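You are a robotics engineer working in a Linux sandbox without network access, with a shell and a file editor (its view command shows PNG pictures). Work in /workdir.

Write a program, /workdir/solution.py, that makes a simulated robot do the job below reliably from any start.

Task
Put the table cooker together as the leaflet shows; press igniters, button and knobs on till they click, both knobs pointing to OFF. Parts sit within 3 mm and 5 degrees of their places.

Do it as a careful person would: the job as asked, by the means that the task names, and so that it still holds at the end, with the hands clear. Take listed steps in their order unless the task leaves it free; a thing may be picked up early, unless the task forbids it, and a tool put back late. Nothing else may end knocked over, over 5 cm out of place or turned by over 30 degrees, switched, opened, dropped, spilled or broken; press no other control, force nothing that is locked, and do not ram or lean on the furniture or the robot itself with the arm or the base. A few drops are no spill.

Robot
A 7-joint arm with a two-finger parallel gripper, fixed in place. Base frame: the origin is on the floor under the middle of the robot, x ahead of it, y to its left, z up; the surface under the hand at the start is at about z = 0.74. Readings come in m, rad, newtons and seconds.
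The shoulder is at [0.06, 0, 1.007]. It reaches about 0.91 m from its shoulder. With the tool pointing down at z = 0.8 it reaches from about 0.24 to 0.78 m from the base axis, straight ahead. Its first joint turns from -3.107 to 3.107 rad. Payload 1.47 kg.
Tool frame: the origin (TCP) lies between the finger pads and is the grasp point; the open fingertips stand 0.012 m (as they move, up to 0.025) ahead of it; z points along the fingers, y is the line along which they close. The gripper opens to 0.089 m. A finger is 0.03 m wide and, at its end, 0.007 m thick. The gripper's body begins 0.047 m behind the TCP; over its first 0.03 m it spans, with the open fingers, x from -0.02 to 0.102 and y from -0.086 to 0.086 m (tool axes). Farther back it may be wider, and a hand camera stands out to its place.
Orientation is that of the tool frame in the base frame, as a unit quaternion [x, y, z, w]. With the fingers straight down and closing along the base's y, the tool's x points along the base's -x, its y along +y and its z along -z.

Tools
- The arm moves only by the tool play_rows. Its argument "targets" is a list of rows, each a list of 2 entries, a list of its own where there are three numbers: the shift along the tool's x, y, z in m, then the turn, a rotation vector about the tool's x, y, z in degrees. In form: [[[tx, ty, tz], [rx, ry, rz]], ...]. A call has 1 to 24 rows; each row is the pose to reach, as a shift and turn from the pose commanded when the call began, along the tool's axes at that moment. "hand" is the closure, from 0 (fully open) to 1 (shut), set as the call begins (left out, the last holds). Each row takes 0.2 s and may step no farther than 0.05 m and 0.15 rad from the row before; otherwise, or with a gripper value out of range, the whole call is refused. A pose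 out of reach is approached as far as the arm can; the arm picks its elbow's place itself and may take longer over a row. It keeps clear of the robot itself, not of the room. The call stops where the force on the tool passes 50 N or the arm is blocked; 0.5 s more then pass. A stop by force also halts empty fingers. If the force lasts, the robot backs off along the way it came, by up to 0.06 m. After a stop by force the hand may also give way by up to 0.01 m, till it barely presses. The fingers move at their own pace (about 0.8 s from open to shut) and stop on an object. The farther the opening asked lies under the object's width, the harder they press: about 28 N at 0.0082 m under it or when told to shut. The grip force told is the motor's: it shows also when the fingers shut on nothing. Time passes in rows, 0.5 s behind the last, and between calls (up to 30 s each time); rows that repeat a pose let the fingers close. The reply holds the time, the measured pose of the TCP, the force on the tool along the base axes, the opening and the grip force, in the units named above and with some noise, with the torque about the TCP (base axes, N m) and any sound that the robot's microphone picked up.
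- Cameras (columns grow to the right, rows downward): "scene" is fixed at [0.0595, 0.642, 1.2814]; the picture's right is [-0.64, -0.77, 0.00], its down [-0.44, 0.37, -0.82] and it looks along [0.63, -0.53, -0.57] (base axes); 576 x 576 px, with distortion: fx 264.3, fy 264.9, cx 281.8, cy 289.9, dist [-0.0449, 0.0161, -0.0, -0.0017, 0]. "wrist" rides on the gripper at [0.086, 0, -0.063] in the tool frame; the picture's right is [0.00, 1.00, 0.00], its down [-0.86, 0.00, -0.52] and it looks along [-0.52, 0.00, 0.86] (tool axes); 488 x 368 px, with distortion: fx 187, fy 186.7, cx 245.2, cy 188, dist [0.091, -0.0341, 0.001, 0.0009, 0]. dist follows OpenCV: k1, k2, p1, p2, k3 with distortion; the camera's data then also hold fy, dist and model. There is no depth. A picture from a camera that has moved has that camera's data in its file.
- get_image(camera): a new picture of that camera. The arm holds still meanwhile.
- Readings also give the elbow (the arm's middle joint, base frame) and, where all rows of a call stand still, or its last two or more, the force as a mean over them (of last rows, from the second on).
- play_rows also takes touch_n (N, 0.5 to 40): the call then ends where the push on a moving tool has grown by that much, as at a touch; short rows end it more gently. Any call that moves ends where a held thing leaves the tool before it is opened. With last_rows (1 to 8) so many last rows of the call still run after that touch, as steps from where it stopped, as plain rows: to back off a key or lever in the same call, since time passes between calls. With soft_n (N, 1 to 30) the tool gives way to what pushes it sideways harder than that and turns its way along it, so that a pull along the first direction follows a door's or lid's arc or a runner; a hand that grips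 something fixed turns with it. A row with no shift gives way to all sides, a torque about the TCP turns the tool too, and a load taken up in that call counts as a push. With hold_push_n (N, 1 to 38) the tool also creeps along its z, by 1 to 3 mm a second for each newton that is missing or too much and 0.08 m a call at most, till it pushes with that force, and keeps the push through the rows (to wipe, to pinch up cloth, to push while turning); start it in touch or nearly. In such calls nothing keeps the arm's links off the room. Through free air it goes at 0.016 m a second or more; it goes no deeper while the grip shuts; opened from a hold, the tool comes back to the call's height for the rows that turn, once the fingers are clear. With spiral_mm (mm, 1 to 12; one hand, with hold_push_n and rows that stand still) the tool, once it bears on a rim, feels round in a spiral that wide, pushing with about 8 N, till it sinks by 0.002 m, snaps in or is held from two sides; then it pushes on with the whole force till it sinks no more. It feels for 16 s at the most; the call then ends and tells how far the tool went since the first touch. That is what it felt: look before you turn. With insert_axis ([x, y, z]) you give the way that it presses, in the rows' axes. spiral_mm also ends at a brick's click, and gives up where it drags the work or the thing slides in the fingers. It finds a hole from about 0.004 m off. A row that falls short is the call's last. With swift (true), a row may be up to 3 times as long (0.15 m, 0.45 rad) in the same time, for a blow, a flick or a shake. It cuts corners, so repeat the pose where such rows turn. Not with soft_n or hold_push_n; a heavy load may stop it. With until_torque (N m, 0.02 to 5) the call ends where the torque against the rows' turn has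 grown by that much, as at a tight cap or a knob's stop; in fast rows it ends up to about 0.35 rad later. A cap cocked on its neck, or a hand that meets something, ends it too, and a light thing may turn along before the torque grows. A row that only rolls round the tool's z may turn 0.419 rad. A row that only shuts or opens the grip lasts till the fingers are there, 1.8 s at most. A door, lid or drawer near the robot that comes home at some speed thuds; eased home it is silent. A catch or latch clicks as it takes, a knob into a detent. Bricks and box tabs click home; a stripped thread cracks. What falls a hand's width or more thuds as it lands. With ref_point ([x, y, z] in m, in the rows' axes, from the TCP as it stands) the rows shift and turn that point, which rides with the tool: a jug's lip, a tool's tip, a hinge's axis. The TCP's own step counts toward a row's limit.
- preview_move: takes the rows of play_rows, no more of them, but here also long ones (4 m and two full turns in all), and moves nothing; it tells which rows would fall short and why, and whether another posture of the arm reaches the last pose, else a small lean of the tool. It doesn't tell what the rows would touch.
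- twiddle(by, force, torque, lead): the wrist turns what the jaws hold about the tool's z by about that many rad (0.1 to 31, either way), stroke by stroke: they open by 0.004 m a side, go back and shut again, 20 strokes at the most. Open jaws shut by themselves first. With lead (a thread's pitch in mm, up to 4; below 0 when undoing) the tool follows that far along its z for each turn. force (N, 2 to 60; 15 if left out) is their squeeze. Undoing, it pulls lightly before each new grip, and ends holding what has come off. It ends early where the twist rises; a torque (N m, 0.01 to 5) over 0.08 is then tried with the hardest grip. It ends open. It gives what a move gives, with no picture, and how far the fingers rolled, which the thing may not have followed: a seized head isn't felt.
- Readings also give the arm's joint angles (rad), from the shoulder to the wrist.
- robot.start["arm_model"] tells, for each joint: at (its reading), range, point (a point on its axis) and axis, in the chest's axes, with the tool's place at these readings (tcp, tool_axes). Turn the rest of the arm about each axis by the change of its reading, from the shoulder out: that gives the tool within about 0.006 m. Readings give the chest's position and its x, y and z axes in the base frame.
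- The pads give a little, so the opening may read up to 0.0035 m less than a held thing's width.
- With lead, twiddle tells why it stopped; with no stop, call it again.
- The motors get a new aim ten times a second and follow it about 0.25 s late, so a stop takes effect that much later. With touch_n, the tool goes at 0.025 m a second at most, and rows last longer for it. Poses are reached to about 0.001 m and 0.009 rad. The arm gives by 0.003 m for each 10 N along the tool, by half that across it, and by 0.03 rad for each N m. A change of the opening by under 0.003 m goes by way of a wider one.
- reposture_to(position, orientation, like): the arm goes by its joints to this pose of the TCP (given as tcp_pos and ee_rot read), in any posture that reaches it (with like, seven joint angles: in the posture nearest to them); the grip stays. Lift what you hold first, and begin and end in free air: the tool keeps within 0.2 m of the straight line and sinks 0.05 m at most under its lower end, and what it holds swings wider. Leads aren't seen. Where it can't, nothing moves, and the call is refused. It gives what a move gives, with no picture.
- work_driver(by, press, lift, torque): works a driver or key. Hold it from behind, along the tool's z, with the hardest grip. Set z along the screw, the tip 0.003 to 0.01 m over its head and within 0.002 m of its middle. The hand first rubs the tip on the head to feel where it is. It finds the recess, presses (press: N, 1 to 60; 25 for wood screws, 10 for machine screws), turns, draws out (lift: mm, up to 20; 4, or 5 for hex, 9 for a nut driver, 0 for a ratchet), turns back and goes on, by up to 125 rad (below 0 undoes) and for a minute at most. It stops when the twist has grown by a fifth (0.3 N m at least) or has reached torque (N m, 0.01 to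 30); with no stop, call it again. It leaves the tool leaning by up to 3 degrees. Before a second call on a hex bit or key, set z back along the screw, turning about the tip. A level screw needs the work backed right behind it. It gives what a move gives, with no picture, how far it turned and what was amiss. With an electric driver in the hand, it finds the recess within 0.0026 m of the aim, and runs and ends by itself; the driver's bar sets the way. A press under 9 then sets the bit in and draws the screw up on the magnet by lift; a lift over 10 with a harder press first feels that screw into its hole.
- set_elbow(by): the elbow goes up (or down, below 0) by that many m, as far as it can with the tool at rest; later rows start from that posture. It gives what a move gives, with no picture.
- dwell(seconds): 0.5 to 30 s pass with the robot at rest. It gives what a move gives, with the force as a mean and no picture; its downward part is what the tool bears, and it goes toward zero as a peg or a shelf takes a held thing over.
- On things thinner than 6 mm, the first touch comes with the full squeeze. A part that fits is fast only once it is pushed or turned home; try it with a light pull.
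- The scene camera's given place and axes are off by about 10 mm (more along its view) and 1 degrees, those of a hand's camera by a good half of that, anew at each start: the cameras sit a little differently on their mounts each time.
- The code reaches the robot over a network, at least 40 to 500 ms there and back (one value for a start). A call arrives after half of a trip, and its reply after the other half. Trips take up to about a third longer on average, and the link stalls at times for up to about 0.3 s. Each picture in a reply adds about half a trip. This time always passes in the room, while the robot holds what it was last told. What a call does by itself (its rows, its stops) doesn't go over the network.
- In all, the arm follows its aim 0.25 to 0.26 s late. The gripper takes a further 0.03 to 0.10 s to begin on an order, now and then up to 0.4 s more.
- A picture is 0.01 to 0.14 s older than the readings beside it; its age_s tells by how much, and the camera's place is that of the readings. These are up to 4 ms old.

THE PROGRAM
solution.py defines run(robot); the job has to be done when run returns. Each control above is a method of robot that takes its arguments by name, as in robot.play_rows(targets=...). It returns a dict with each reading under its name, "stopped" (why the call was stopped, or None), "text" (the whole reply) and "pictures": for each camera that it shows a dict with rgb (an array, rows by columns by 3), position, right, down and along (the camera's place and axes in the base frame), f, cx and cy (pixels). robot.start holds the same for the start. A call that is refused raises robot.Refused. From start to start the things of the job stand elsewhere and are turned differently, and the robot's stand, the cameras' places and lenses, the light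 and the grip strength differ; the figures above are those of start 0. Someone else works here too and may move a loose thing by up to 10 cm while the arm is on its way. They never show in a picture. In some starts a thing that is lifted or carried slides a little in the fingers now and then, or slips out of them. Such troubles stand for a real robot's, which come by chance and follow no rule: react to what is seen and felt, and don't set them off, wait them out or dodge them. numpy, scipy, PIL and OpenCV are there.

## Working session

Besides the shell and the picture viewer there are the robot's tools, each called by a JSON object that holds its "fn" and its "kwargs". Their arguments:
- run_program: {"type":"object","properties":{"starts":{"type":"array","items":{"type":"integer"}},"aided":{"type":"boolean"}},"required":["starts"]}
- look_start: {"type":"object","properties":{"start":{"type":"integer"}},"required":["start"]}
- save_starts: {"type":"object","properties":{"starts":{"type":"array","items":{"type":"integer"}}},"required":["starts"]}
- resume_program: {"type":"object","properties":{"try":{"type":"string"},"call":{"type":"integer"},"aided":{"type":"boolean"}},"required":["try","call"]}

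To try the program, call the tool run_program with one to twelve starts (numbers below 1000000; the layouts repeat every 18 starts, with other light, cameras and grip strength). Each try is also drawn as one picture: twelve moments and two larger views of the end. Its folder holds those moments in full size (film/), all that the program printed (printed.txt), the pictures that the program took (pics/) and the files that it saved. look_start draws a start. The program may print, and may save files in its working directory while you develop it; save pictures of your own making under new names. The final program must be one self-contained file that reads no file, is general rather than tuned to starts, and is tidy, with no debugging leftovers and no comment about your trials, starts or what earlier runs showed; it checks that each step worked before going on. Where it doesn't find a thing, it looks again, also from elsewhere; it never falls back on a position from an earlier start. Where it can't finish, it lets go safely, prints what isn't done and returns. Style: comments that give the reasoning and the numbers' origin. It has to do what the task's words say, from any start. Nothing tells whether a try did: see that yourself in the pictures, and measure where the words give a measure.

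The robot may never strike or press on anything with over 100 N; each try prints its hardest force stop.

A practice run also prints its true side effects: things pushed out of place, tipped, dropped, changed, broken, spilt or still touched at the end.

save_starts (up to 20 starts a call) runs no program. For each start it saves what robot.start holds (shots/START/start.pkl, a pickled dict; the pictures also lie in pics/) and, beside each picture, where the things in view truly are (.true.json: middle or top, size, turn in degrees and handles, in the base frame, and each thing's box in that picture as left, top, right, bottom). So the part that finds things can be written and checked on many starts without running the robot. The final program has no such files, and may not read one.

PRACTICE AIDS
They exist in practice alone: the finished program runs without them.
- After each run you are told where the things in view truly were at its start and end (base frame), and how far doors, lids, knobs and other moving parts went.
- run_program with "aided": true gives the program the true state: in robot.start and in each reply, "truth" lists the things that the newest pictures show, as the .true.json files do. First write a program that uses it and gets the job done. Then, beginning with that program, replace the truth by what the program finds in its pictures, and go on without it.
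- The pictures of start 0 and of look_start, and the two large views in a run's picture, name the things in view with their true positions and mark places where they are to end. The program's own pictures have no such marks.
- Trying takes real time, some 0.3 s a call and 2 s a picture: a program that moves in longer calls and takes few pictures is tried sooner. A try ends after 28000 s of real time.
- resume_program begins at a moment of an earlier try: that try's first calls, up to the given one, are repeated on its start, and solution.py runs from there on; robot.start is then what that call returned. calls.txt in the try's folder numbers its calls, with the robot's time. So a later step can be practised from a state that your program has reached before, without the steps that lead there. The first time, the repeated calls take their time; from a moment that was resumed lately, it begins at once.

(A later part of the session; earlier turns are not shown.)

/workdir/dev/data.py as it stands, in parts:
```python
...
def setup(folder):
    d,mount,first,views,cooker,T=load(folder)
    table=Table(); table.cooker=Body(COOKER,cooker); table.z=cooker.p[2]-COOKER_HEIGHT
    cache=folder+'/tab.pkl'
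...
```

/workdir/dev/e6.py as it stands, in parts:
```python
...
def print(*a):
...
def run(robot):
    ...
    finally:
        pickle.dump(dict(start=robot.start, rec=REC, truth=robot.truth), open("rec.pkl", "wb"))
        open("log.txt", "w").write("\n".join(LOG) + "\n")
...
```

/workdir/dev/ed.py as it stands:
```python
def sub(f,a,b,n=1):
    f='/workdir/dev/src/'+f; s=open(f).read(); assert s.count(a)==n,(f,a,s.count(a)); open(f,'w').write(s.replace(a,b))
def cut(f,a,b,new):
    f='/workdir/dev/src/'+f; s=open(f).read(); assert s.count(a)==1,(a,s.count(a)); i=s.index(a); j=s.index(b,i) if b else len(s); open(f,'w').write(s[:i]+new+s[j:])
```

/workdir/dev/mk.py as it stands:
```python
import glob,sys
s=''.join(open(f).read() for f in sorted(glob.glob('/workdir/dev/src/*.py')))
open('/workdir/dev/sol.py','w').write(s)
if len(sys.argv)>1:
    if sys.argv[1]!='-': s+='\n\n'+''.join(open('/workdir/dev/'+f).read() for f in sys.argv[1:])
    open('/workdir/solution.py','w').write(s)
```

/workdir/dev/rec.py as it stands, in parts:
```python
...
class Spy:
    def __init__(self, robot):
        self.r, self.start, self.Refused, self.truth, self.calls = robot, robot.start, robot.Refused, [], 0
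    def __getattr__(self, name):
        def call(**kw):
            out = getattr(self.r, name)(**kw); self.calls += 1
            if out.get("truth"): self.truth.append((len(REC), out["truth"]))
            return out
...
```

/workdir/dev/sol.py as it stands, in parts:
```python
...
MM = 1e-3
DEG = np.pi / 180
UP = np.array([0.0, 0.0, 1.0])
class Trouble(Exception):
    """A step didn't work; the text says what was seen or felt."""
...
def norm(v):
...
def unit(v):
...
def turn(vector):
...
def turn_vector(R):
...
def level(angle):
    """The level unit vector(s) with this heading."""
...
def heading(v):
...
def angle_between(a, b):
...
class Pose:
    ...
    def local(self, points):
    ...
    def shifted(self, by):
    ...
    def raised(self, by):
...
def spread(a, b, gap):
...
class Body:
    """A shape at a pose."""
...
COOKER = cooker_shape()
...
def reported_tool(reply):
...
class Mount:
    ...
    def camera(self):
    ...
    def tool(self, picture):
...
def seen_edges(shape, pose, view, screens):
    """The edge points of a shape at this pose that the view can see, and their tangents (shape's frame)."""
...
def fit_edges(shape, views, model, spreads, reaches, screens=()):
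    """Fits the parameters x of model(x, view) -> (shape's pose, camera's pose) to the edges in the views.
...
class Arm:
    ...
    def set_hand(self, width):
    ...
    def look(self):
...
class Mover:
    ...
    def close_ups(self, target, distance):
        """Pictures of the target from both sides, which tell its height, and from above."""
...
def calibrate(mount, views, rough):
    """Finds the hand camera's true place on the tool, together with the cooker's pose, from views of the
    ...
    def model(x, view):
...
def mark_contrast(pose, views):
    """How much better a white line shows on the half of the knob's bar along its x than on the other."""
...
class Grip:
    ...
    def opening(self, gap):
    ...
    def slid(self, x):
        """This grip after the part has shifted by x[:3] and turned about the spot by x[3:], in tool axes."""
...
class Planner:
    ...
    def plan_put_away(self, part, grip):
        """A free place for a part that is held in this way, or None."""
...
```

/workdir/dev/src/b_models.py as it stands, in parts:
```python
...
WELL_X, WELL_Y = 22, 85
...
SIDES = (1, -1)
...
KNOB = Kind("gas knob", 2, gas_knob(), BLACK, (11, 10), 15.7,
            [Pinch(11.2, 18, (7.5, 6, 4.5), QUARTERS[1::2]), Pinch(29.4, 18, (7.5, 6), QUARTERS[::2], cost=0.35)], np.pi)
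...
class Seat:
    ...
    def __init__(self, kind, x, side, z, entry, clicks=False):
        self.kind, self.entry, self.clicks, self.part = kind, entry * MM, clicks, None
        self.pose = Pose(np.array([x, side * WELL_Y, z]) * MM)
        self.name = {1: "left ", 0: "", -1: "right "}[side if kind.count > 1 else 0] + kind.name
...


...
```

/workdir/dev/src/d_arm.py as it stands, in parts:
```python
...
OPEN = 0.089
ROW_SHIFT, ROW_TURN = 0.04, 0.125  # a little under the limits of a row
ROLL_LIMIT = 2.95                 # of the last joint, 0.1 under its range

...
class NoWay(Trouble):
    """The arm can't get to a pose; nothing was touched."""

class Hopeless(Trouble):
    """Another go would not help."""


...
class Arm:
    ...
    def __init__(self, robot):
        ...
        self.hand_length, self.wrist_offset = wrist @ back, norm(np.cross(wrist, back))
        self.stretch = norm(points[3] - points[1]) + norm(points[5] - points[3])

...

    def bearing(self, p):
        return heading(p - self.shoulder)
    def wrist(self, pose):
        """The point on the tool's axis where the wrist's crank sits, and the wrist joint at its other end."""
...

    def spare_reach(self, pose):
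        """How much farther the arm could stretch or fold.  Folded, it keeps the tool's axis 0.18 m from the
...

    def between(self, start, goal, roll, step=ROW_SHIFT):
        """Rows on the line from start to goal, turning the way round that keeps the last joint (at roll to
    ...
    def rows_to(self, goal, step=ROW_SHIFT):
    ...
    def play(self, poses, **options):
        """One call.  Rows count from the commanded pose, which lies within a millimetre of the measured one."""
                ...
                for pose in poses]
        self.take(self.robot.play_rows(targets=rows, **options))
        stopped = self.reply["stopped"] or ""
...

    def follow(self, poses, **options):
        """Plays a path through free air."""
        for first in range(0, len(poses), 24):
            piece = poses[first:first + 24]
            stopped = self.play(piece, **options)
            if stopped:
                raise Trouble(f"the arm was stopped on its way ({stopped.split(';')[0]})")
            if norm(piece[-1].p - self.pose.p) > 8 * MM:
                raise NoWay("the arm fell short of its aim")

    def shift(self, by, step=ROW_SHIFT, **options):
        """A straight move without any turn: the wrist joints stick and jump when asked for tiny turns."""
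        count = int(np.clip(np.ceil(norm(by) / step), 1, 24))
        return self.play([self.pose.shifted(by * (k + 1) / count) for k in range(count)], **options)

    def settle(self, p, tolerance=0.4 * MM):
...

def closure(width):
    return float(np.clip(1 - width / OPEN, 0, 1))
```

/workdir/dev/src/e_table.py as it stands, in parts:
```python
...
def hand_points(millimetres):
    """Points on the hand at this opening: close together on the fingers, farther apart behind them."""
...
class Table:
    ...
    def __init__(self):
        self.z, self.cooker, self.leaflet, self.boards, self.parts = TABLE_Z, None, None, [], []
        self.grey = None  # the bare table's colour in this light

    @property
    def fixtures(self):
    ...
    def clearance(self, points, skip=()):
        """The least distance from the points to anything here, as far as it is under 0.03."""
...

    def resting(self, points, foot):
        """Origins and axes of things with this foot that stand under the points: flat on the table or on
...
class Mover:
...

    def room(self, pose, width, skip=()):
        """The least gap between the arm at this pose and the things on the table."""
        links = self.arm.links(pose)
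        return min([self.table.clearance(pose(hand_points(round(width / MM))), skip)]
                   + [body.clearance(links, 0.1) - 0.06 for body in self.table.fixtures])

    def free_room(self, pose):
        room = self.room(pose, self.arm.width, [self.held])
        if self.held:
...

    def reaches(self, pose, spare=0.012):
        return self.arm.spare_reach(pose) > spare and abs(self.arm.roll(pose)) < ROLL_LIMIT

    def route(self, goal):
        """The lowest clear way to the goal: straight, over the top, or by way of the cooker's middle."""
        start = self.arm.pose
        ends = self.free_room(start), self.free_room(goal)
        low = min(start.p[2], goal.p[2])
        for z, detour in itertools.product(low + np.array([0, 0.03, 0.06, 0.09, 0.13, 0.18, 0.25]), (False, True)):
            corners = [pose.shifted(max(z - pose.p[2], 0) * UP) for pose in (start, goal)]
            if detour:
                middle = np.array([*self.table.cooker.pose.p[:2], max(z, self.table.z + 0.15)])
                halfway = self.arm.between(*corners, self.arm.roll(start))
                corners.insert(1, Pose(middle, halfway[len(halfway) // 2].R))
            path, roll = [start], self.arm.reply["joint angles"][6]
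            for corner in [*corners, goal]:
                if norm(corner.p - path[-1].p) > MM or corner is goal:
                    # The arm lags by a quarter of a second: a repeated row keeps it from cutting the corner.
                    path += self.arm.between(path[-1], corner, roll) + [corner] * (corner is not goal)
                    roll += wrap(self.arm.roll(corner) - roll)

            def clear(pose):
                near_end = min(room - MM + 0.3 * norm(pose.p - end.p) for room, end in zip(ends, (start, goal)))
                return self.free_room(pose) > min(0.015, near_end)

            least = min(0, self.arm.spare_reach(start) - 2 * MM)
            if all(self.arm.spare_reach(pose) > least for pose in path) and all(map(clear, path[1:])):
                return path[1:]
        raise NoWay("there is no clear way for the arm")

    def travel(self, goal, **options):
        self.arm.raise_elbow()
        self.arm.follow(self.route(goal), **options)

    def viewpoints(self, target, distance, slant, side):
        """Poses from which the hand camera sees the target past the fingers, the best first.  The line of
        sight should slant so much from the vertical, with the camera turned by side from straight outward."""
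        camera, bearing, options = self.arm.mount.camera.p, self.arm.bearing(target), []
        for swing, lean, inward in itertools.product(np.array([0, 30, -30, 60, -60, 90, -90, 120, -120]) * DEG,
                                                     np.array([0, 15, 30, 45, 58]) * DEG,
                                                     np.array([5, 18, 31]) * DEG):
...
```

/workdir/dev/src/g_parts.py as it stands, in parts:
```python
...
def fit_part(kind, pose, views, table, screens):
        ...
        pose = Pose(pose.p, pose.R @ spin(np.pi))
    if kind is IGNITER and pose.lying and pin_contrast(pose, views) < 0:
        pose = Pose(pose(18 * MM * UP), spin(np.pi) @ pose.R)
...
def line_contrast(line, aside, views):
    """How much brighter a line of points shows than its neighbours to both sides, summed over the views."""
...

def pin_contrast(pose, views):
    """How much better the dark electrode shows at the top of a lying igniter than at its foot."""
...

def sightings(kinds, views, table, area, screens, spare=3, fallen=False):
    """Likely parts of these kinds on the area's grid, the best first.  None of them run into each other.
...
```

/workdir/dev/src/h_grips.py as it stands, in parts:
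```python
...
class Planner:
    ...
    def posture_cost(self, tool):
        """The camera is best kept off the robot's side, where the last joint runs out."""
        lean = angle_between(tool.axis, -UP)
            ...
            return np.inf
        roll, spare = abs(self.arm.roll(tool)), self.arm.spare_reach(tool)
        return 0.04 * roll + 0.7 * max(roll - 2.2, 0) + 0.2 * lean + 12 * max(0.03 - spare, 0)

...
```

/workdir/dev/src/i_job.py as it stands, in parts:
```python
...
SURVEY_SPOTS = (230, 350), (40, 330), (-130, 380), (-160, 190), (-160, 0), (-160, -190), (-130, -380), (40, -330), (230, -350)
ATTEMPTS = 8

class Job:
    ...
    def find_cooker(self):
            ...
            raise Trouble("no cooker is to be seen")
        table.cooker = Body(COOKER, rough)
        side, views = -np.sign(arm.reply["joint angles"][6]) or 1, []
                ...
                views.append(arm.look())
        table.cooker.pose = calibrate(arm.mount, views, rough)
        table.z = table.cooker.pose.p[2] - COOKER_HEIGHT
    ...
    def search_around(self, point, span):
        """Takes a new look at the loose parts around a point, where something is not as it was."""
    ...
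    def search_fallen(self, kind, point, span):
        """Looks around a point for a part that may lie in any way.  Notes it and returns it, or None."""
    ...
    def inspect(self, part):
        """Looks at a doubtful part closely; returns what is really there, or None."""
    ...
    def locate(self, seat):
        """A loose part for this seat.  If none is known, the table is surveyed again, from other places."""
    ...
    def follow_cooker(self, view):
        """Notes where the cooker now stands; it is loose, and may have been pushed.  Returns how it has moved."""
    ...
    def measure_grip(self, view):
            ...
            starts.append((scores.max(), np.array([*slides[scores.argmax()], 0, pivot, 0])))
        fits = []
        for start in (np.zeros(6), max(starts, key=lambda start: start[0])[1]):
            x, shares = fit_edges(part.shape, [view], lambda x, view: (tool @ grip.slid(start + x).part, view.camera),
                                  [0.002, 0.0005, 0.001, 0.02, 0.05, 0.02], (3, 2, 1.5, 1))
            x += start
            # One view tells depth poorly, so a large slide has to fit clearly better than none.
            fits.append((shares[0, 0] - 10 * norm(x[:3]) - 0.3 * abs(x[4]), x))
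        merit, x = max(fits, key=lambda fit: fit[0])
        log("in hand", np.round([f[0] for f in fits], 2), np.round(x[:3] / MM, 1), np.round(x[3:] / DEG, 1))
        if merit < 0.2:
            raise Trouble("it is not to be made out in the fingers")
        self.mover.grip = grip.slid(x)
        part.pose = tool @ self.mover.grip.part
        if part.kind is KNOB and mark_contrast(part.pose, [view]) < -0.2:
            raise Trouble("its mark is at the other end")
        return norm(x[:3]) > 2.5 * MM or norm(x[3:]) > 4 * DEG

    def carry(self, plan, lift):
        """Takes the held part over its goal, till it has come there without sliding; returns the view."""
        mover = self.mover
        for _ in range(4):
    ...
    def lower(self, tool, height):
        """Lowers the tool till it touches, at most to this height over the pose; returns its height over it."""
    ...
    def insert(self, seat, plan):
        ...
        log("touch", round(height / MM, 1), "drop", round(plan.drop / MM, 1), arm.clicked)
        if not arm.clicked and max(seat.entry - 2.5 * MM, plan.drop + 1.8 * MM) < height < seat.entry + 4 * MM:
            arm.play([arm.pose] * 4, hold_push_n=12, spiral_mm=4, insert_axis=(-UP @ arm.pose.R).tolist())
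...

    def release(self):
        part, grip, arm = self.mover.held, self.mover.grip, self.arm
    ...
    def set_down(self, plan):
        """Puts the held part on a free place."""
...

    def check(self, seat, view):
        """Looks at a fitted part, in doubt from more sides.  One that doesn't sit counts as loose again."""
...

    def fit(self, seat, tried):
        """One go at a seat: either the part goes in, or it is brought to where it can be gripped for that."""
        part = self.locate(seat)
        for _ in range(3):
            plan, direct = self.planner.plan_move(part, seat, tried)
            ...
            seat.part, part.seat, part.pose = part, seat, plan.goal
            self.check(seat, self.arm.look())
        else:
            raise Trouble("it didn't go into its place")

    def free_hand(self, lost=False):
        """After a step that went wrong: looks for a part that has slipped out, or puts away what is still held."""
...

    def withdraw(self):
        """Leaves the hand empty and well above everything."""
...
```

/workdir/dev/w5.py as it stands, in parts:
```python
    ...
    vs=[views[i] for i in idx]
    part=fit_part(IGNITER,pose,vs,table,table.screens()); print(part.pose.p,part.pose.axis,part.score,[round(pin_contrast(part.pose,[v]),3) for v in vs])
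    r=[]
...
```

```bash
cd /workdir/dev; cp -r src /workdir/dev/src_bak3; cat > /tmp/p1.py <<'E'
from ed import *
# ---- arm
sub('d_arm.py','ROW_SHIFT, ROW_TURN = 0.04, 0.125  # a little under the limits of a row\nROLL_LIMIT = 2.95                 # of the last joint, 0.1 under its range',
'''ROW_SHIFT, ROW_TURN = 0.04, 0.12  # a little under the limits of a row
ROLL_LIMIT = 2.95                 # of the last joint, 0.1 under its range
STIFF = 0.09                      # an agility under this lies within 0.035 m of a singular posture''')
sub('d_arm.py','''class Hopeless(Trouble):''','''class Bump(Trouble):
    """The arm has met something on a way that was thought to be clear."""


class Hopeless(Trouble):''')
cut('d_arm.py','        self.stretch = norm(points[3]','    def bearing(self, p)','''        bones = points[3] - points[1], points[5] - points[3]
        self.bones = [norm(bone) for bone in bones]
        self.kinks = [angle_between(bone, np.array(model["axis"][joint])) for bone, joint in zip(bones, (2, 4))]
        self.blocks = []  # where the wrist was when something held the arm up

    def take(self, reply):
        self.reply, self.pose, self.width = reply, reported_tool(reply), reply["width"]
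        self.clicked |= "snap" in str(reply.get("heard"))

    def order(self, control, **arguments):
        try:
            self.take(control(**arguments))
        except self.robot.Refused as refusal:
            raise NoWay(f"the robot refused a move ({refusal})") from None

    def raise_elbow(self):
        """The elbow drifts sideways over time, where it costs reach and comes nearer to the leaflet."""
        aside = (self.reply["elbow"] - self.shoulder) @ level(self.bearing(self.wrist(self.pose)[0]) + np.pi / 2)
        if abs(aside) > 0.07 and abs(self.roll(self.pose)) < 2.7:
            with suppress(NoWay):
                self.order(self.robot.set_elbow, by=0.3)

''')
cut('d_arm.py','    def spare_reach(self, pose):','    def between(self','''    def elbow(self, pose):
        """The elbow's place, and the axis that it bends about, if the arm lies in one plane with the tool."""
        line, (upper, fore) = self.wrist(pose)[1] - self.shoulder, self.bones
        axis = unit(np.cross(line, pose.axis))
        rise = np.arccos(np.clip((upper ** 2 + line @ line - fore ** 2) / (2 * upper * norm(line)), -1, 1))
        return self.shoulder + upper * turn(-rise * axis) @ unit(line), axis

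    def spare_stretch(self, pose):
        return sum(self.bones) - norm(self.wrist(pose)[1] - self.shoulder)

    def spare_reach(self, pose):
        """How much farther the arm could stretch or fold.  Folded, it keeps the tool's axis 0.18 m from the
        shoulder (given: 0.24 m from the base's axis), and the camera must stay clear of its first link."""
        near = min(norm((pose(point) - self.shoulder)[:2]) - room for point, room in
                   ((np.zeros(3), 0.175), (-self.hand_length * UP, 0.18), (np.array([0.1, 0, -0.07]), 0.12)))
        return min(self.spare_stretch(pose), near)

    def agility(self, pose):
        """The least singular value of the arm's Jacobian, with 0.3 m counting as one radian; 0.4 is usual.
        Near 0 a tiny move makes the joints swing round, and the tool strays by centimetres meanwhile."""
        (crank, joint), (elbow, axis) = self.wrist(pose), self.elbow(pose)
        upper = turn(-self.kinks[0] * axis) @ unit(elbow - self.shoulder)
        fore = turn(self.kinks[1] * axis) @ unit(joint - elbow)
        axes = np.array([UP, unit(np.cross(UP, upper)), upper, axis, fore, axis, pose.axis])
        points = np.array([self.shoulder] * 3 + [elbow, joint, joint, crank])
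        return np.linalg.svd(np.hstack([np.cross(axes, pose.p - points) / 0.3, axes]), compute_uv=False)[-1]

    def roll(self, pose):
        """The last joint's angle at this pose, with the elbow up."""
        crank, joint = self.wrist(pose)
        return -heading((crank - joint) @ pose.R)

    def links(self, pose):
        """Points along the wrist and the forearm; these are up to 0.055 m thick around them."""
        crank, joint = self.wrist(pose)
        corners = [pose.p - 0.16 * pose.axis, crank - 0.03 * pose.axis, joint, self.elbow(pose)[0]]
        return np.vstack([np.linspace(a, b, 5) for a, b in zip(corners[:-1], corners[1:])])

''')
sub('d_arm.py','self.take(self.robot.play_rows(targets=rows, **options))','self.order(self.robot.play_rows, targets=rows, **options)')
cut('d_arm.py','    def follow(self, poses','    def shift(self','''    def follow(self, poses, **options):
        """Plays a path through free air.  If something is in the way after all, the tool goes back three rows."""
        path = [self.pose, *poses]
        for first in range(0, len(poses), 24):
            piece = poses[first:first + 24]
            if stopped := self.play(piece, **options):
                if "blocked" in stopped:
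                    self.blocks.append(self.wrist(self.pose)[0])
                reached = np.argmin([apart(pose, self.pose) for pose in path])
                self.play(self.rows_to(path[max(reached - 3, 0)])[:24])
                raise Bump(f"the arm was stopped on its way ({stopped.split(';')[0]})")
            if apart(piece[-1], self.pose) > 0.012:
                raise NoWay("the arm fell short of its aim")

''')
sub('d_arm.py','''def closure(width):''','''def apart(a, b):
    """The way from one pose of the tool to another, as a point up at the wrist may go it."""
    return norm(a.p - b.p) + 0.2 * norm(turn_vector(a.R @ b.R.T))


def closure(width):''')
# ---- table
sub('e_table.py','''        self.grey = None  # the bare table's colour in this light
''','''        self.grey = None   # the bare table's colour in this light
        self.frame = None  # the cooker's pose when it was first seen
''')
sub('e_table.py','''    def resting(self, points, foot):''','''    def rim_room(self, points):
        """How far the points keep within the table's sides and back, where walls may stand.  The table is
        1.33 m wide and reaches 0.6 m behind the cooker, which stands in the middle of its width."""
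        x, y, _ = self.frame.local(points).T
        return min(0.6 - x.max(), 0.665 - np.abs(y).max())

    def resting(self, points, foot):''')
cut('e_table.py','    def room(self, pose, width','    def free_room','''    def room(self, pose, width, skip=()):
        """The least gap between the arm at this pose and the things on and around the table."""
        table, hand, links = self.table, pose(hand_points(round(width / MM))), self.arm.links(pose)
        return min([table.clearance(hand, skip), table.rim_room(hand), table.rim_room(links) - 0.08]
                   + [body.clearance(links, 0.1) - 0.06 for body in table.fixtures]
                   + [norm(self.arm.wrist(pose)[0] - block) - 0.04 for block in self.arm.blocks])

''')
cut('e_table.py','    def reaches(self, pose','    def travel(self','''    def reaches(self, pose, spare=0.012):
        arm = self.arm
        return arm.spare_reach(pose) > spare and abs(arm.roll(pose)) < ROLL_LIMIT and arm.agility(pose) > STIFF

    def lifted(self, pose, z):
        """The pose at a height of at least z, drawn in as far as the arm's reach then asks."""
        if pose.p[2] >= z:
            return pose
        pose = pose.raised(z - pose.p[2])
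        return pose.shifted(1.2 * min(self.arm.spare_stretch(pose) - 5 * MM, 0) * level(self.arm.bearing(pose.p)))

    def ways(self, goal):
        """Paths to the goal, the lowest first: straight, over the top, or by way of the cooker's middle.
        Those that would run the last joint against its end are left out."""
        arm, start = self.arm, self.arm.pose
        heights = min(start.p[2], goal.p[2]) + np.array([0, 0.03, 0.06, 0.09, 0.13, 0.18, 0.25])
        for z, detour in itertools.product(heights, (False, True)):
            corners = [self.lifted(start, z), self.lifted(goal, z)]
            path, rolls = [start], [arm.reply["joint angles"][6]]
            if detour:
                middle = np.array([*self.table.cooker.pose.p[:2], max(z, self.table.z + 0.15)])
                direct = arm.between(*corners, rolls[0])
                corners.insert(1, Pose(middle, direct[len(direct) // 2].R))
            for corner in [*corners, goal]:
                if norm(corner.p - path[-1].p) > MM or corner is goal:
                    # The arm lags by a quarter of a second: a repeated row keeps it from cutting the corner.
                    rows = arm.between(path[-1], corner, rolls[-1]) + [corner] * (corner is not goal)
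                    path, rolls = path + rows, np.unwrap([*rolls, *map(arm.roll, rows)])
            if np.abs(rolls).max() < max(ROLL_LIMIT, *np.abs(rolls[:2])) + 0.08:
                yield path[1:]

    def route(self, goal):
        """The first of the ways that is clear; near its ends it may be as tight as these are."""
        arm = self.arm
        ends = [(pose, self.free_room(pose)) for pose in (arm.pose, goal)]
        least = min(0, arm.spare_reach(arm.pose) - 2 * MM)

        def clear(pose):
            near_end = min(room - MM + 0.3 * norm(pose.p - end.p) for end, room in ends)
            return self.free_room(pose) > min(0.015 if arm.agility(pose) > STIFF else 0.029, near_end)

        for path in self.ways(goal):
            if all(arm.spare_reach(pose) > least for pose in path) and all(map(clear, path)):
                return path
        raise NoWay("there is no clear way for the arm")

''')
sub('h_grips.py','''        """The camera is best kept off the robot's side, where the last joint runs out."""''','''        """The camera is best kept off the robot's side, where the last joint runs out, and the arm well
        away from its full stretch and from singular postures."""''')
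sub('h_grips.py','''        roll, spare = abs(self.arm.roll(tool)), self.arm.spare_reach(tool)
        return 0.04 * roll + 0.7 * max(roll - 2.2, 0) + 0.2 * lean + 12 * max(0.03 - spare, 0)''','''        roll, spare, agility = abs(self.arm.roll(tool)), self.arm.spare_reach(tool), self.arm.agility(tool)
        return (0.04 * roll + 0.7 * max(roll - 2.2, 0) + 0.2 * lean + 12 * max(0.03 - spare, 0)
                + 4 * max(2 * STIFF - agility, 0))''')
# ---- groove
cut('g_parts.py','def pin_contrast','def sightings','''def groove_contrast(pose, views):
    """How much better the dark groove round a lying igniter shows 11.2 mm from its foot than as far from its top."""
    total = 0.0
    for view in views:
        across = unit(np.cross(pose.axis, view.camera.p - pose.p))
        arc = 5.1 * MM * level(spread(-0.5, 0.5, 0.25))[:, :2] @ [np.cross(across, pose.axis), across]
        for sign, z in ((-1, 11.2), (1, 6.6)):
            total += sign * line_contrast(pose(z * MM * UP) + arc, 2 * MM * pose.axis, [view])
    return total


''')
sub('g_parts.py','pin_contrast(pose, views) < 0','groove_contrast(pose, views) < 0')
sub('i_job.py','table.cooker = Body(COOKER, rough)','table.cooker, table.frame = Body(COOKER, rough), rough')
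sub('i_job.py','table.cooker.pose = calibrate(arm.mount, views, rough)','table.frame = table.cooker.pose = calibrate(arm.mount, views, rough)')
E
PYTHONPATH=. python3 /tmp/p1.py; sed -i 's/table=Table(); table.cooker=Body(COOKER,cooker);/table=Table(); table.cooker=Body(COOKER,cooker); table.frame=cooker;/' data.py; python3 mk.py; sed -i 's/pin_contrast/groove_contrast/' w5.py; OMP_NUM_THREADS=1 python3 w5.py; cat t8.py t13.py
```

```text
[0.50687023 0.28114861 0.74519111] [-1.09986052e-02  9.99939513e-01 -7.23488189e-06] 0.5005439226403465 [np.float32(0.1), np.float32(0.064), np.float32(0.089)]
[0.5255286  0.6791399  0.74518748] [8.08240445e-03 9.99967331e-01 1.05313311e-04] 0.5951280270321171 [np.float32(0.062), np.float32(0.062), np.float32(0.071), np.float32(0.041)]
from data import *
import sys
from multiprocessing import Pool
def one(sf):
    s,f=sf; d,mount,views,table,T=setup(f)
    class Rb: start=d['start']
    job=Job(Rb); job.arm.mount=mount; job.table.__dict__.update(table.__dict__); table=job.table
    K={k.name:k for k in KINDS}
    table.parts=[Part(K[n],p,(),sc) for n,p,sc in pickle.load(open(f+'/parts.pkl','rb'))]
    o=[]; t00=time.time()
    for seat in job.seats:
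        loose=[p for p in table.parts if p.kind is seat.kind and not p.seat]
        if not loose: o.append(seat.name+' none'); continue
        part=max(loose,key=lambda p:p.score); t=time.time()
        plan,direct=job.planner.plan_move(part,seat,())
        if not plan: o.append(f'{seat.name} NOPLAN'); 
        else:
            tool=part.pose@plan.grip.tool; lean=angle_between(plan.grip.tool.axis,-UP)/DEG
            if not direct or lean>5 or time.time()-t>4 or s==0: o.append(f"{''.join(w[0] for w in seat.name.split())}{'' if direct else ' HALT'} R{norm(part.pose.p[:2]):.2f} t{part.pose.tilt/DEG:.0f} l{lean:.0f} d{plan.drop/MM:.0f} {time.time()-t:.0f}s")
        part.seat=seat; part.pose=job.seat_pose(seat)
    print(s,round(time.time()-t00),'; '.join(o),flush=True)
if __name__=='__main__':
    cv2.setNumThreads(1)
    Pool(2).map(one,[x for x in runs().items() if x[0]!=11 and (len(sys.argv)<2 or str(x[0]) in sys.argv)],1)
from data import *
import sys
for s,pos in ((6,(0.507,0.292)),(11,(0.525,0.69))):
  f=runs()[s]; d,mount,views,table,T=setup(f)
  class Rb: start=d['start']
  job=Job(Rb); job.arm.mount=mount; job.table.__dict__.update(table.__dict__); table=job.table
  K={k.name:k for k in KINDS}
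  table.parts=[]
  for x in T:
    if x['name'] in K and x['tilt']<50:
        k=K[x['name']]; o,a=table.resting(np.array([x['centre']]),k.foot); table.parts.append(Part(k,Pose(o[0],align(UP,a[0])@spin((x['yaw']+90)*DEG))))
  t=time.time(); F=[]
  for yaw in (90,-90):
    R=spin(yaw*DEG)@turn([0,np.pi/2,0]); part=Part(IGNITER,Pose(np.array([*pos,table.z+5.1*MM])-R[:,2]*0.0105,R)); table.parts.append(part)
    for step in range(3):
        t=time.time()
        try: plan,direct=job.planner.plan_move(part,job.seats[0],())
        except Hopeless as e: print(e,time.time()-t); break
        print(yaw,direct,'lean',round(angle_between((part.pose@plan.grip.tool).axis,-UP)/DEG),round(angle_between((plan.goal@plan.grip.tool).axis,-UP)/DEG),'spot',np.round(plan.grip.spot[2]/MM,1),np.round(plan.grip.part(plan.grip.spot)/MM,1),'goal',np.round(table.cooker.pose.local(plan.goal.p)/MM),round(plan.goal.tilt/DEG),plan.drop,round(time.time()-t))
        if direct: break
        part.pose=plan.goal
    table.parts.remove(part)
```

```bash
cd /workdir/dev; cat > /tmp/p1.py <<'E'
from ed import *
cut('i_job.py','        fits = []\n        for start in (np.zeros(6)','    def carry(self','''        fits = []
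        # One view tells depth poorly: a pose far from the expected one has to fit clearly better to be believed.
        for start, handicap in ((np.zeros(6), 0), (max(starts, key=lambda start: start[0])[1], 0.17)):
            x, shares = fit_edges(part.shape, [view], lambda x, view: (tool @ grip.slid(start + x).part, view.camera),
                                  [0.002, 0.0005, 0.001, 0.02, 0.05, 0.02], (3, 2, 1.5, 1))
            fits.append((shares[0, 0] - handicap, start + x))
        merit, x = max(fits, key=lambda fit: fit[0])
        moved = norm(grip.slid(x).part(part.shape.surface) - grip.part(part.shape.surface)).mean()
        log("in hand", np.round([f[0] for f in fits], 2), np.round(x[:3] / MM, 1), np.round(x[3:] / DEG, 1), round(moved / MM, 1))
        if merit < 0.2:
            raise Trouble("it is not to be made out in the fingers")
        # A small part in the fingers' shadow is measured to 1.5 mm; where it stood, it was to 0.3 mm.
        if moved > 1.8 * MM or part.shape.radius > 0.04:
            self.mover.grip = grip.slid(x)
        part.pose = tool @ self.mover.grip.part
        if part.kind is KNOB and mark_contrast(part.pose, [view]) < -0.2:
            raise Trouble("its mark is at the other end")
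        return moved > 2.5 * MM

''')
cut('i_job.py','        if not arm.clicked and max(seat.entry','    def release(self)','''        # A part that stops this high rests on the rim of its hole, or of its pin.
        rim = max(seat.entry - (4 if seat.clicks else 2.5) * MM, plan.drop + 1.8 * MM)
        if not arm.clicked and rim < height < seat.entry + 4 * MM:
            arm.play([arm.pose] * 4, hold_push_n=12, spiral_mm=4, insert_axis=(-UP @ arm.pose.R).tolist())
            height = arm.pose.p[2] - tool.p[2]
            log("spiral", np.round((arm.pose.p - tool.p) / MM, 1), arm.clicked, arm.reply["stopped"][:60] if arm.reply["stopped"] else None)
        if seat.clicks:
            home = arm.clicked or height < seat.entry - 2 * MM and self.press_home(tool)
        else:
            if plan.drop + 1.5 * MM < height < seat.entry - 2 * MM:
                height = self.lower(tool, depth)
            home = height < seat.entry - 1.5 * MM
        if home:
            self.ease_off()
        else:
            arm.shift(0.02 * UP, 2 * MM, touch_n=8)
        return home

    def press_home(self, tool):
        """Presses the held part down till it clicks.  Without a click it may be beside its pin, so it gets a
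        light pull; if it holds, it may still be jammed askew, so it is gripped afresh and pressed once more."""
        arm = self.arm
        for afresh in (False, True):
            if afresh:
                arm.set_hand(self.mover.grip.opening(1.5 * MM))
                self.lower(tool, 1.5 * MM)
                arm.set_hand(0)
            arm.shift((tool.p[2] - 6 * MM - arm.pose.p[2]) * UP, MM, touch_n=20)
            log("push", np.round((arm.pose.p - tool.p) / MM, 1), arm.clicked, arm.reply["ft_force"])
            if arm.clicked:
                return True
            self.ease_off()
            pulled = arm.shift(6 * MM * UP, MM, touch_n=5)
            log("pull", np.round((arm.pose.p - tool.p) / MM, 1), pulled)
            if not pulled:
                return False
        return arm.pose.p[2] - tool.p[2] < 4 * MM

    def ease_off(self):
        """Takes back what the arm has given (3 mm for 10 N), or it would spring down as the fingers open."""
        for _ in range(3):
            push = self.arm.reply["ft_force"][2]
            if push > 4:
                self.arm.shift((push - 2) * 0.3 * MM * UP)

''')
cut('i_job.py','    def check(self, seat, view):','    def fit(self, seat','''    def check(self, seat, views):
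        """Whether a fitted part sits; in doubt it is looked at from more sides.  If not, it counts as loose again."""
        part = seat.part
        if self.in_place(seat, views) or self.in_place(seat, self.mover.close_ups(part.middle, 0.16) or views):
            return True
        if seat.clicks:
            raise Hopeless(f"the {seat.name} has clicked on, but doesn't look right")
        seat.part = part.seat = None
        self.inspect(part)
        return False

    def review(self, near=None):
        """Looks again at the loose parts of both burners, or of one that is near a point, as far as they
        lie open to view.  Returns whether any has been knocked out of its seat."""
        knocked = False
        for side in SIDES:
            well = self.table.cooker.pose(np.array([WELL_X, side * WELL_Y, 10]) * MM)
            seats = [seat for seat in self.seats if seat.part and not seat.clicks and seat.pose.p[1] * side > 0]
            if not seats or near is not None and norm((near - well)[:2]) > 0.13:
                continue
            views = self.mover.close_ups(well, 0.2)
            if views:
                self.follow_cooker(views[len(views) // 2])
            for seat in seats:
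                screens = self.table.screens(seat.part)
                shown = [view for view in views if seen_edges(seat.kind.shape, seat.part.pose, view, screens)[2] > 0.45]
                log("review", seat.name, len(shown))
                if shown and not self.check(seat, shown):
                    print(f"The {seat.name} is no longer in its place.")
                    knocked = True
        return knocked

''')
sub('i_job.py','    def fit(self, seat, tried):','    def fit(self, seat):')
sub('i_job.py','        part = self.locate(seat)\n','        part, tried = self.locate(seat), seat.tried\n')
sub('i_job.py','''            self.check(seat, self.arm.look())
''','''            if not self.check(seat, [self.arm.look()]):
                raise Trouble("it doesn't sit in its place")
''')
cut('i_job.py','    def free_hand(self','    def withdraw','''    def free_hand(self, lost):
        """Looks for a part that has slipped out, or puts away what is still held."""
        part, mover = self.mover.held, self.mover
        if part and not lost:
            plan = self.planner.plan_put_away(part, mover.grip)
            if not plan:
                raise Hopeless(f"there is no free place for the {part.kind.name}")
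            with suppress(Lost):
                return self.set_down(plan)
        if part:
            # The loss is told a moment late, so the part lies somewhat back along the way.
            point = (self.arm.pose @ mover.grip.part).p
            back = (part.pose.p - point) * [1, 1, 0]
            log("lost at", np.round(point, 3), self.arm.width)
            mover.held = None
            self.table.parts.remove(part)
            self.arm.shift(0.03 * UP, hand=0)
            self.search_fallen(part.kind, point + unit(back) * min(norm(back), 0.06), 0.1)

    def recover(self, trouble):
        """After a step that went wrong: frees the hand, and looks at what the mishap may have moved."""
        where, touched = self.arm.pose.p, self.mover.held or isinstance(trouble, Bump)
        self.free_hand(isinstance(trouble, Lost))
        if isinstance(trouble, Bump):
            self.search_around(where, 0.125)
        if touched:
            self.review(where)

    @property
    def open_seats(self):
        return [seat for seat in self.seats if not seat.part]

    def assemble(self):
        """Fills the seats in their order, till a last look finds every part in its place."""
        trouble = None
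        while self.open_seats or self.review():
            seat = self.open_seats[0]
            seat.attempts += 1
            if seat.attempts > ATTEMPTS:
                raise Hopeless(f"{ATTEMPTS} attempts at the {seat.name} have failed")
            try:
                if trouble:
                    self.recover(trouble)
                trouble = None
                self.fit(self.open_seats[0])
            except Hopeless:
                raise
            except Trouble as error:
                print(f"{seat.name}: {error}")
                trouble = error

''')
cut('i_job.py','        for seat in job.seats:\n            job.assemble(seat)',None,'''        job.assemble()
    except (Trouble, robot.Refused) as trouble:
        print(f"Stopping: {trouble}")
    job.withdraw()
    names = ", ".join(seat.name for seat in job.open_seats)
    print(f"Not done: {names}." if names else "The cooker is assembled.")
''')
sub('b_models.py','''        self.kind, self.entry, self.clicks, self.part = kind, entry * MM, clicks, None
''','''        self.kind, self.entry, self.clicks = kind, entry * MM, clicks
        self.part, self.attempts, self.tried = None, 0, []  # what sits here; the tool's poses in the attempts
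''')
E
PYTHONPATH=. python3 /tmp/p1.py; python3 mk.py; export OMP_NUM_THREADS=1 OPENBLAS_NUM_THREADS=1; timeout 280 python3 t13.py;  timeout 290 python3 t8.py
```

```text
90 False lean 10 10 spot 8.5 [ 8.  -0.  22.2] goal [-130. -240.  -47.] 90 0 6
90 False lean 56 34 spot 11.5 [-12.3   0.   22.1] goal [ -80. -159.    0.] 0 0 13
90 True lean 0 0 spot 15.5 [ 0.   0.  17.9] goal [ -6.  85. -14.] 0 0 3
-90 False lean 56 34 spot 11.5 [-12.3  -0.   22.1] goal [ -80. -159.    0.] 0 0 16
-90 True lean 0 0 spot 15.5 [ 0.   0.  17.9] goal [ -6.  85. -14.] 0 0 4
90 False lean 48 48 spot 8.5 [-12.3  -0.   22.2] goal [-170.  200.  -55.] 90 0 3
90 False lean 0 0 spot 8.5 [ 0.  -0.  21.1] goal [-170.  260.  -55.] 90 0 7
90 False lean 64 26 spot 8.5 [-12.3   0.   21.7] goal [-80. 159.   0.] 0 0.0015 16
-90 False lean 64 26 spot 8.5 [-12.3  -0.   21.7] goal [-80. 159.   0.] 0 0.0015 9
-90 True lean 0 0 spot 15.5 [ 0.   0.  17.9] goal [ -6.  85. -14.] 0 0 3
0 39 li R0.40 t0 l0 d0 4s; ri R0.42 t0 l0 d0 4s; ldr R0.87 t0 l40 d8 2s; rdr R0.73 t0 l0 d6 6s; lbb R0.87 t0 l30 d0 1s; sbb R0.50 t0 l0 d0 3s; lfc R0.67 t0 l0 d0 3s; sfc R0.37 t18 l10 d0 2s; lfc R0.44 t0 l0 d2 3s; sfc R0.48 t0 l0 d2 3s; lps R0.73 t0 l0 d0 1s; rps R0.56 t5 l0 d0 1s; lgk R0.54 t0 l0 d0 1s; rgk R0.36 t0 l0 d0 1s; sb R0.38 t0 l0 d0 4s
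3 42 ldr R0.71 t0 l0 d6 7s; rdr R0.76 t0 l0 d6 4s; sbb R0.72 t21 l20 d0 1s; sb R0.35 t0 l10 d0 4s
12 36 ldr R0.66 t9 l0 d6 6s; rdr R0.85 t10 l40 d8 2s; lbb R0.85 t0 l30 d0 1s; rgk R0.77 t0 l30 d0 0s
1 42 ldr R0.67 t0 l0 d6 7s; rdr R0.71 t10 l0 d6 5s; lfc R0.78 t0 l10 d0 2s; rgk R0.35 t28 l20 d0 0s
13 37 ldr R0.91 t0 l48 d8 2s; rdr R0.69 t0 l0 d6 7s; lbb R0.83 t0 l20 d0 1s
14 39 ri R0.32 t0 l10 d0 4s; ldr R0.74 t0 l0 d6 5s; rdr R0.68 t7 l0 d6 6s; lbb R0.79 t0 l20 d0 2s; lfc R0.84 t0 l30 d0 1s
2 38 ldr R0.64 t0 l0 d6 6s; rdr R0.82 t9 l30 d8 2s; lfc R0.81 t0 l40 d0 1s; sfc R0.29 t0 l20 d2 3s
4 41 ldr R0.74 t0 l0 d6 5s; rdr R0.86 t7 l30 d8 3s
5 40 ldr R0.83 t7 l30 d8 2s; rdr R0.72 t7 l0 d6 5s; lfc R0.79 t0 l10 d2 2s; sb R0.36 t0 l0 d0 4s
6 50 li R0.58 t0 l0 d0 5s; ldr R0.78 t0 l0 d6 4s; rdr R0.58 t0 l0 d6 8s; sbb R0.85 t0 l40 d0 8s; lfc R0.27 t25 l20 d2 1s
7 47 li R0.38 t0 l0 d0 5s; ri R0.42 t0 l10 d0 6s; ldr R0.75 t0 l0 d6 5s; rdr R0.76 t10 l0 d6 5s; sbb R0.82 t0 l20 d0 1s; sb R0.39 t0 l0 d0 5s
8 45 ri R0.30 t0 l10 d0 4s; ldr R0.63 t0 l0 d6 8s; rdr R0.74 t0 l0 d6 5s; lbb R0.82 t0 l20 d0 1s; sfc R0.33 t0 l10 d2 3s
9 40 ri R0.51 t0 l10 d0 4s; ldr R0.63 t0 l0 d6 7s; rdr R0.84 t9 l30 d8 3s
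```

```bash
cd /workdir/dev; sed -i 's/^ATTEMPTS = 8/ATTEMPTS = 10/' src/i_job.py; python3 - <<'E'
s=open('rec.py').read()
s=s.replace("self.r, self.start, self.Refused, self.truth, self.calls = robot, robot.start, robot.Refused, [], 0","self.r, self.start, self.Refused, self.truth, self.calls, self.states = robot, robot.start, robot.Refused, [], 0, []")
s=s.replace("            if out.get(\"truth\")","            self.states.append((self.calls, name, len(kw.get('targets', ())), {k: v for k, v in kw.items() if k != 'targets'}, {k: out.get(k) for k in ('time_s', 'tcp_pos', 'ee_rot', 'joint angles', 'elbow', 'ft_force', 'width', 'stopped', 'heard')}))\n            if out.get(\"truth\")")
open('rec.py','w').write(s)
s=open('e6.py').read()
s=s.replace("truth=robot.truth)","truth=robot.truth, states=robot.states)")
open('e6.py','w').write(s)
E
python3 mk.py rec.py e6.py; python3 -c "import ast;ast.parse(open('../solution.py').read())"
```

```text
(no output)
```

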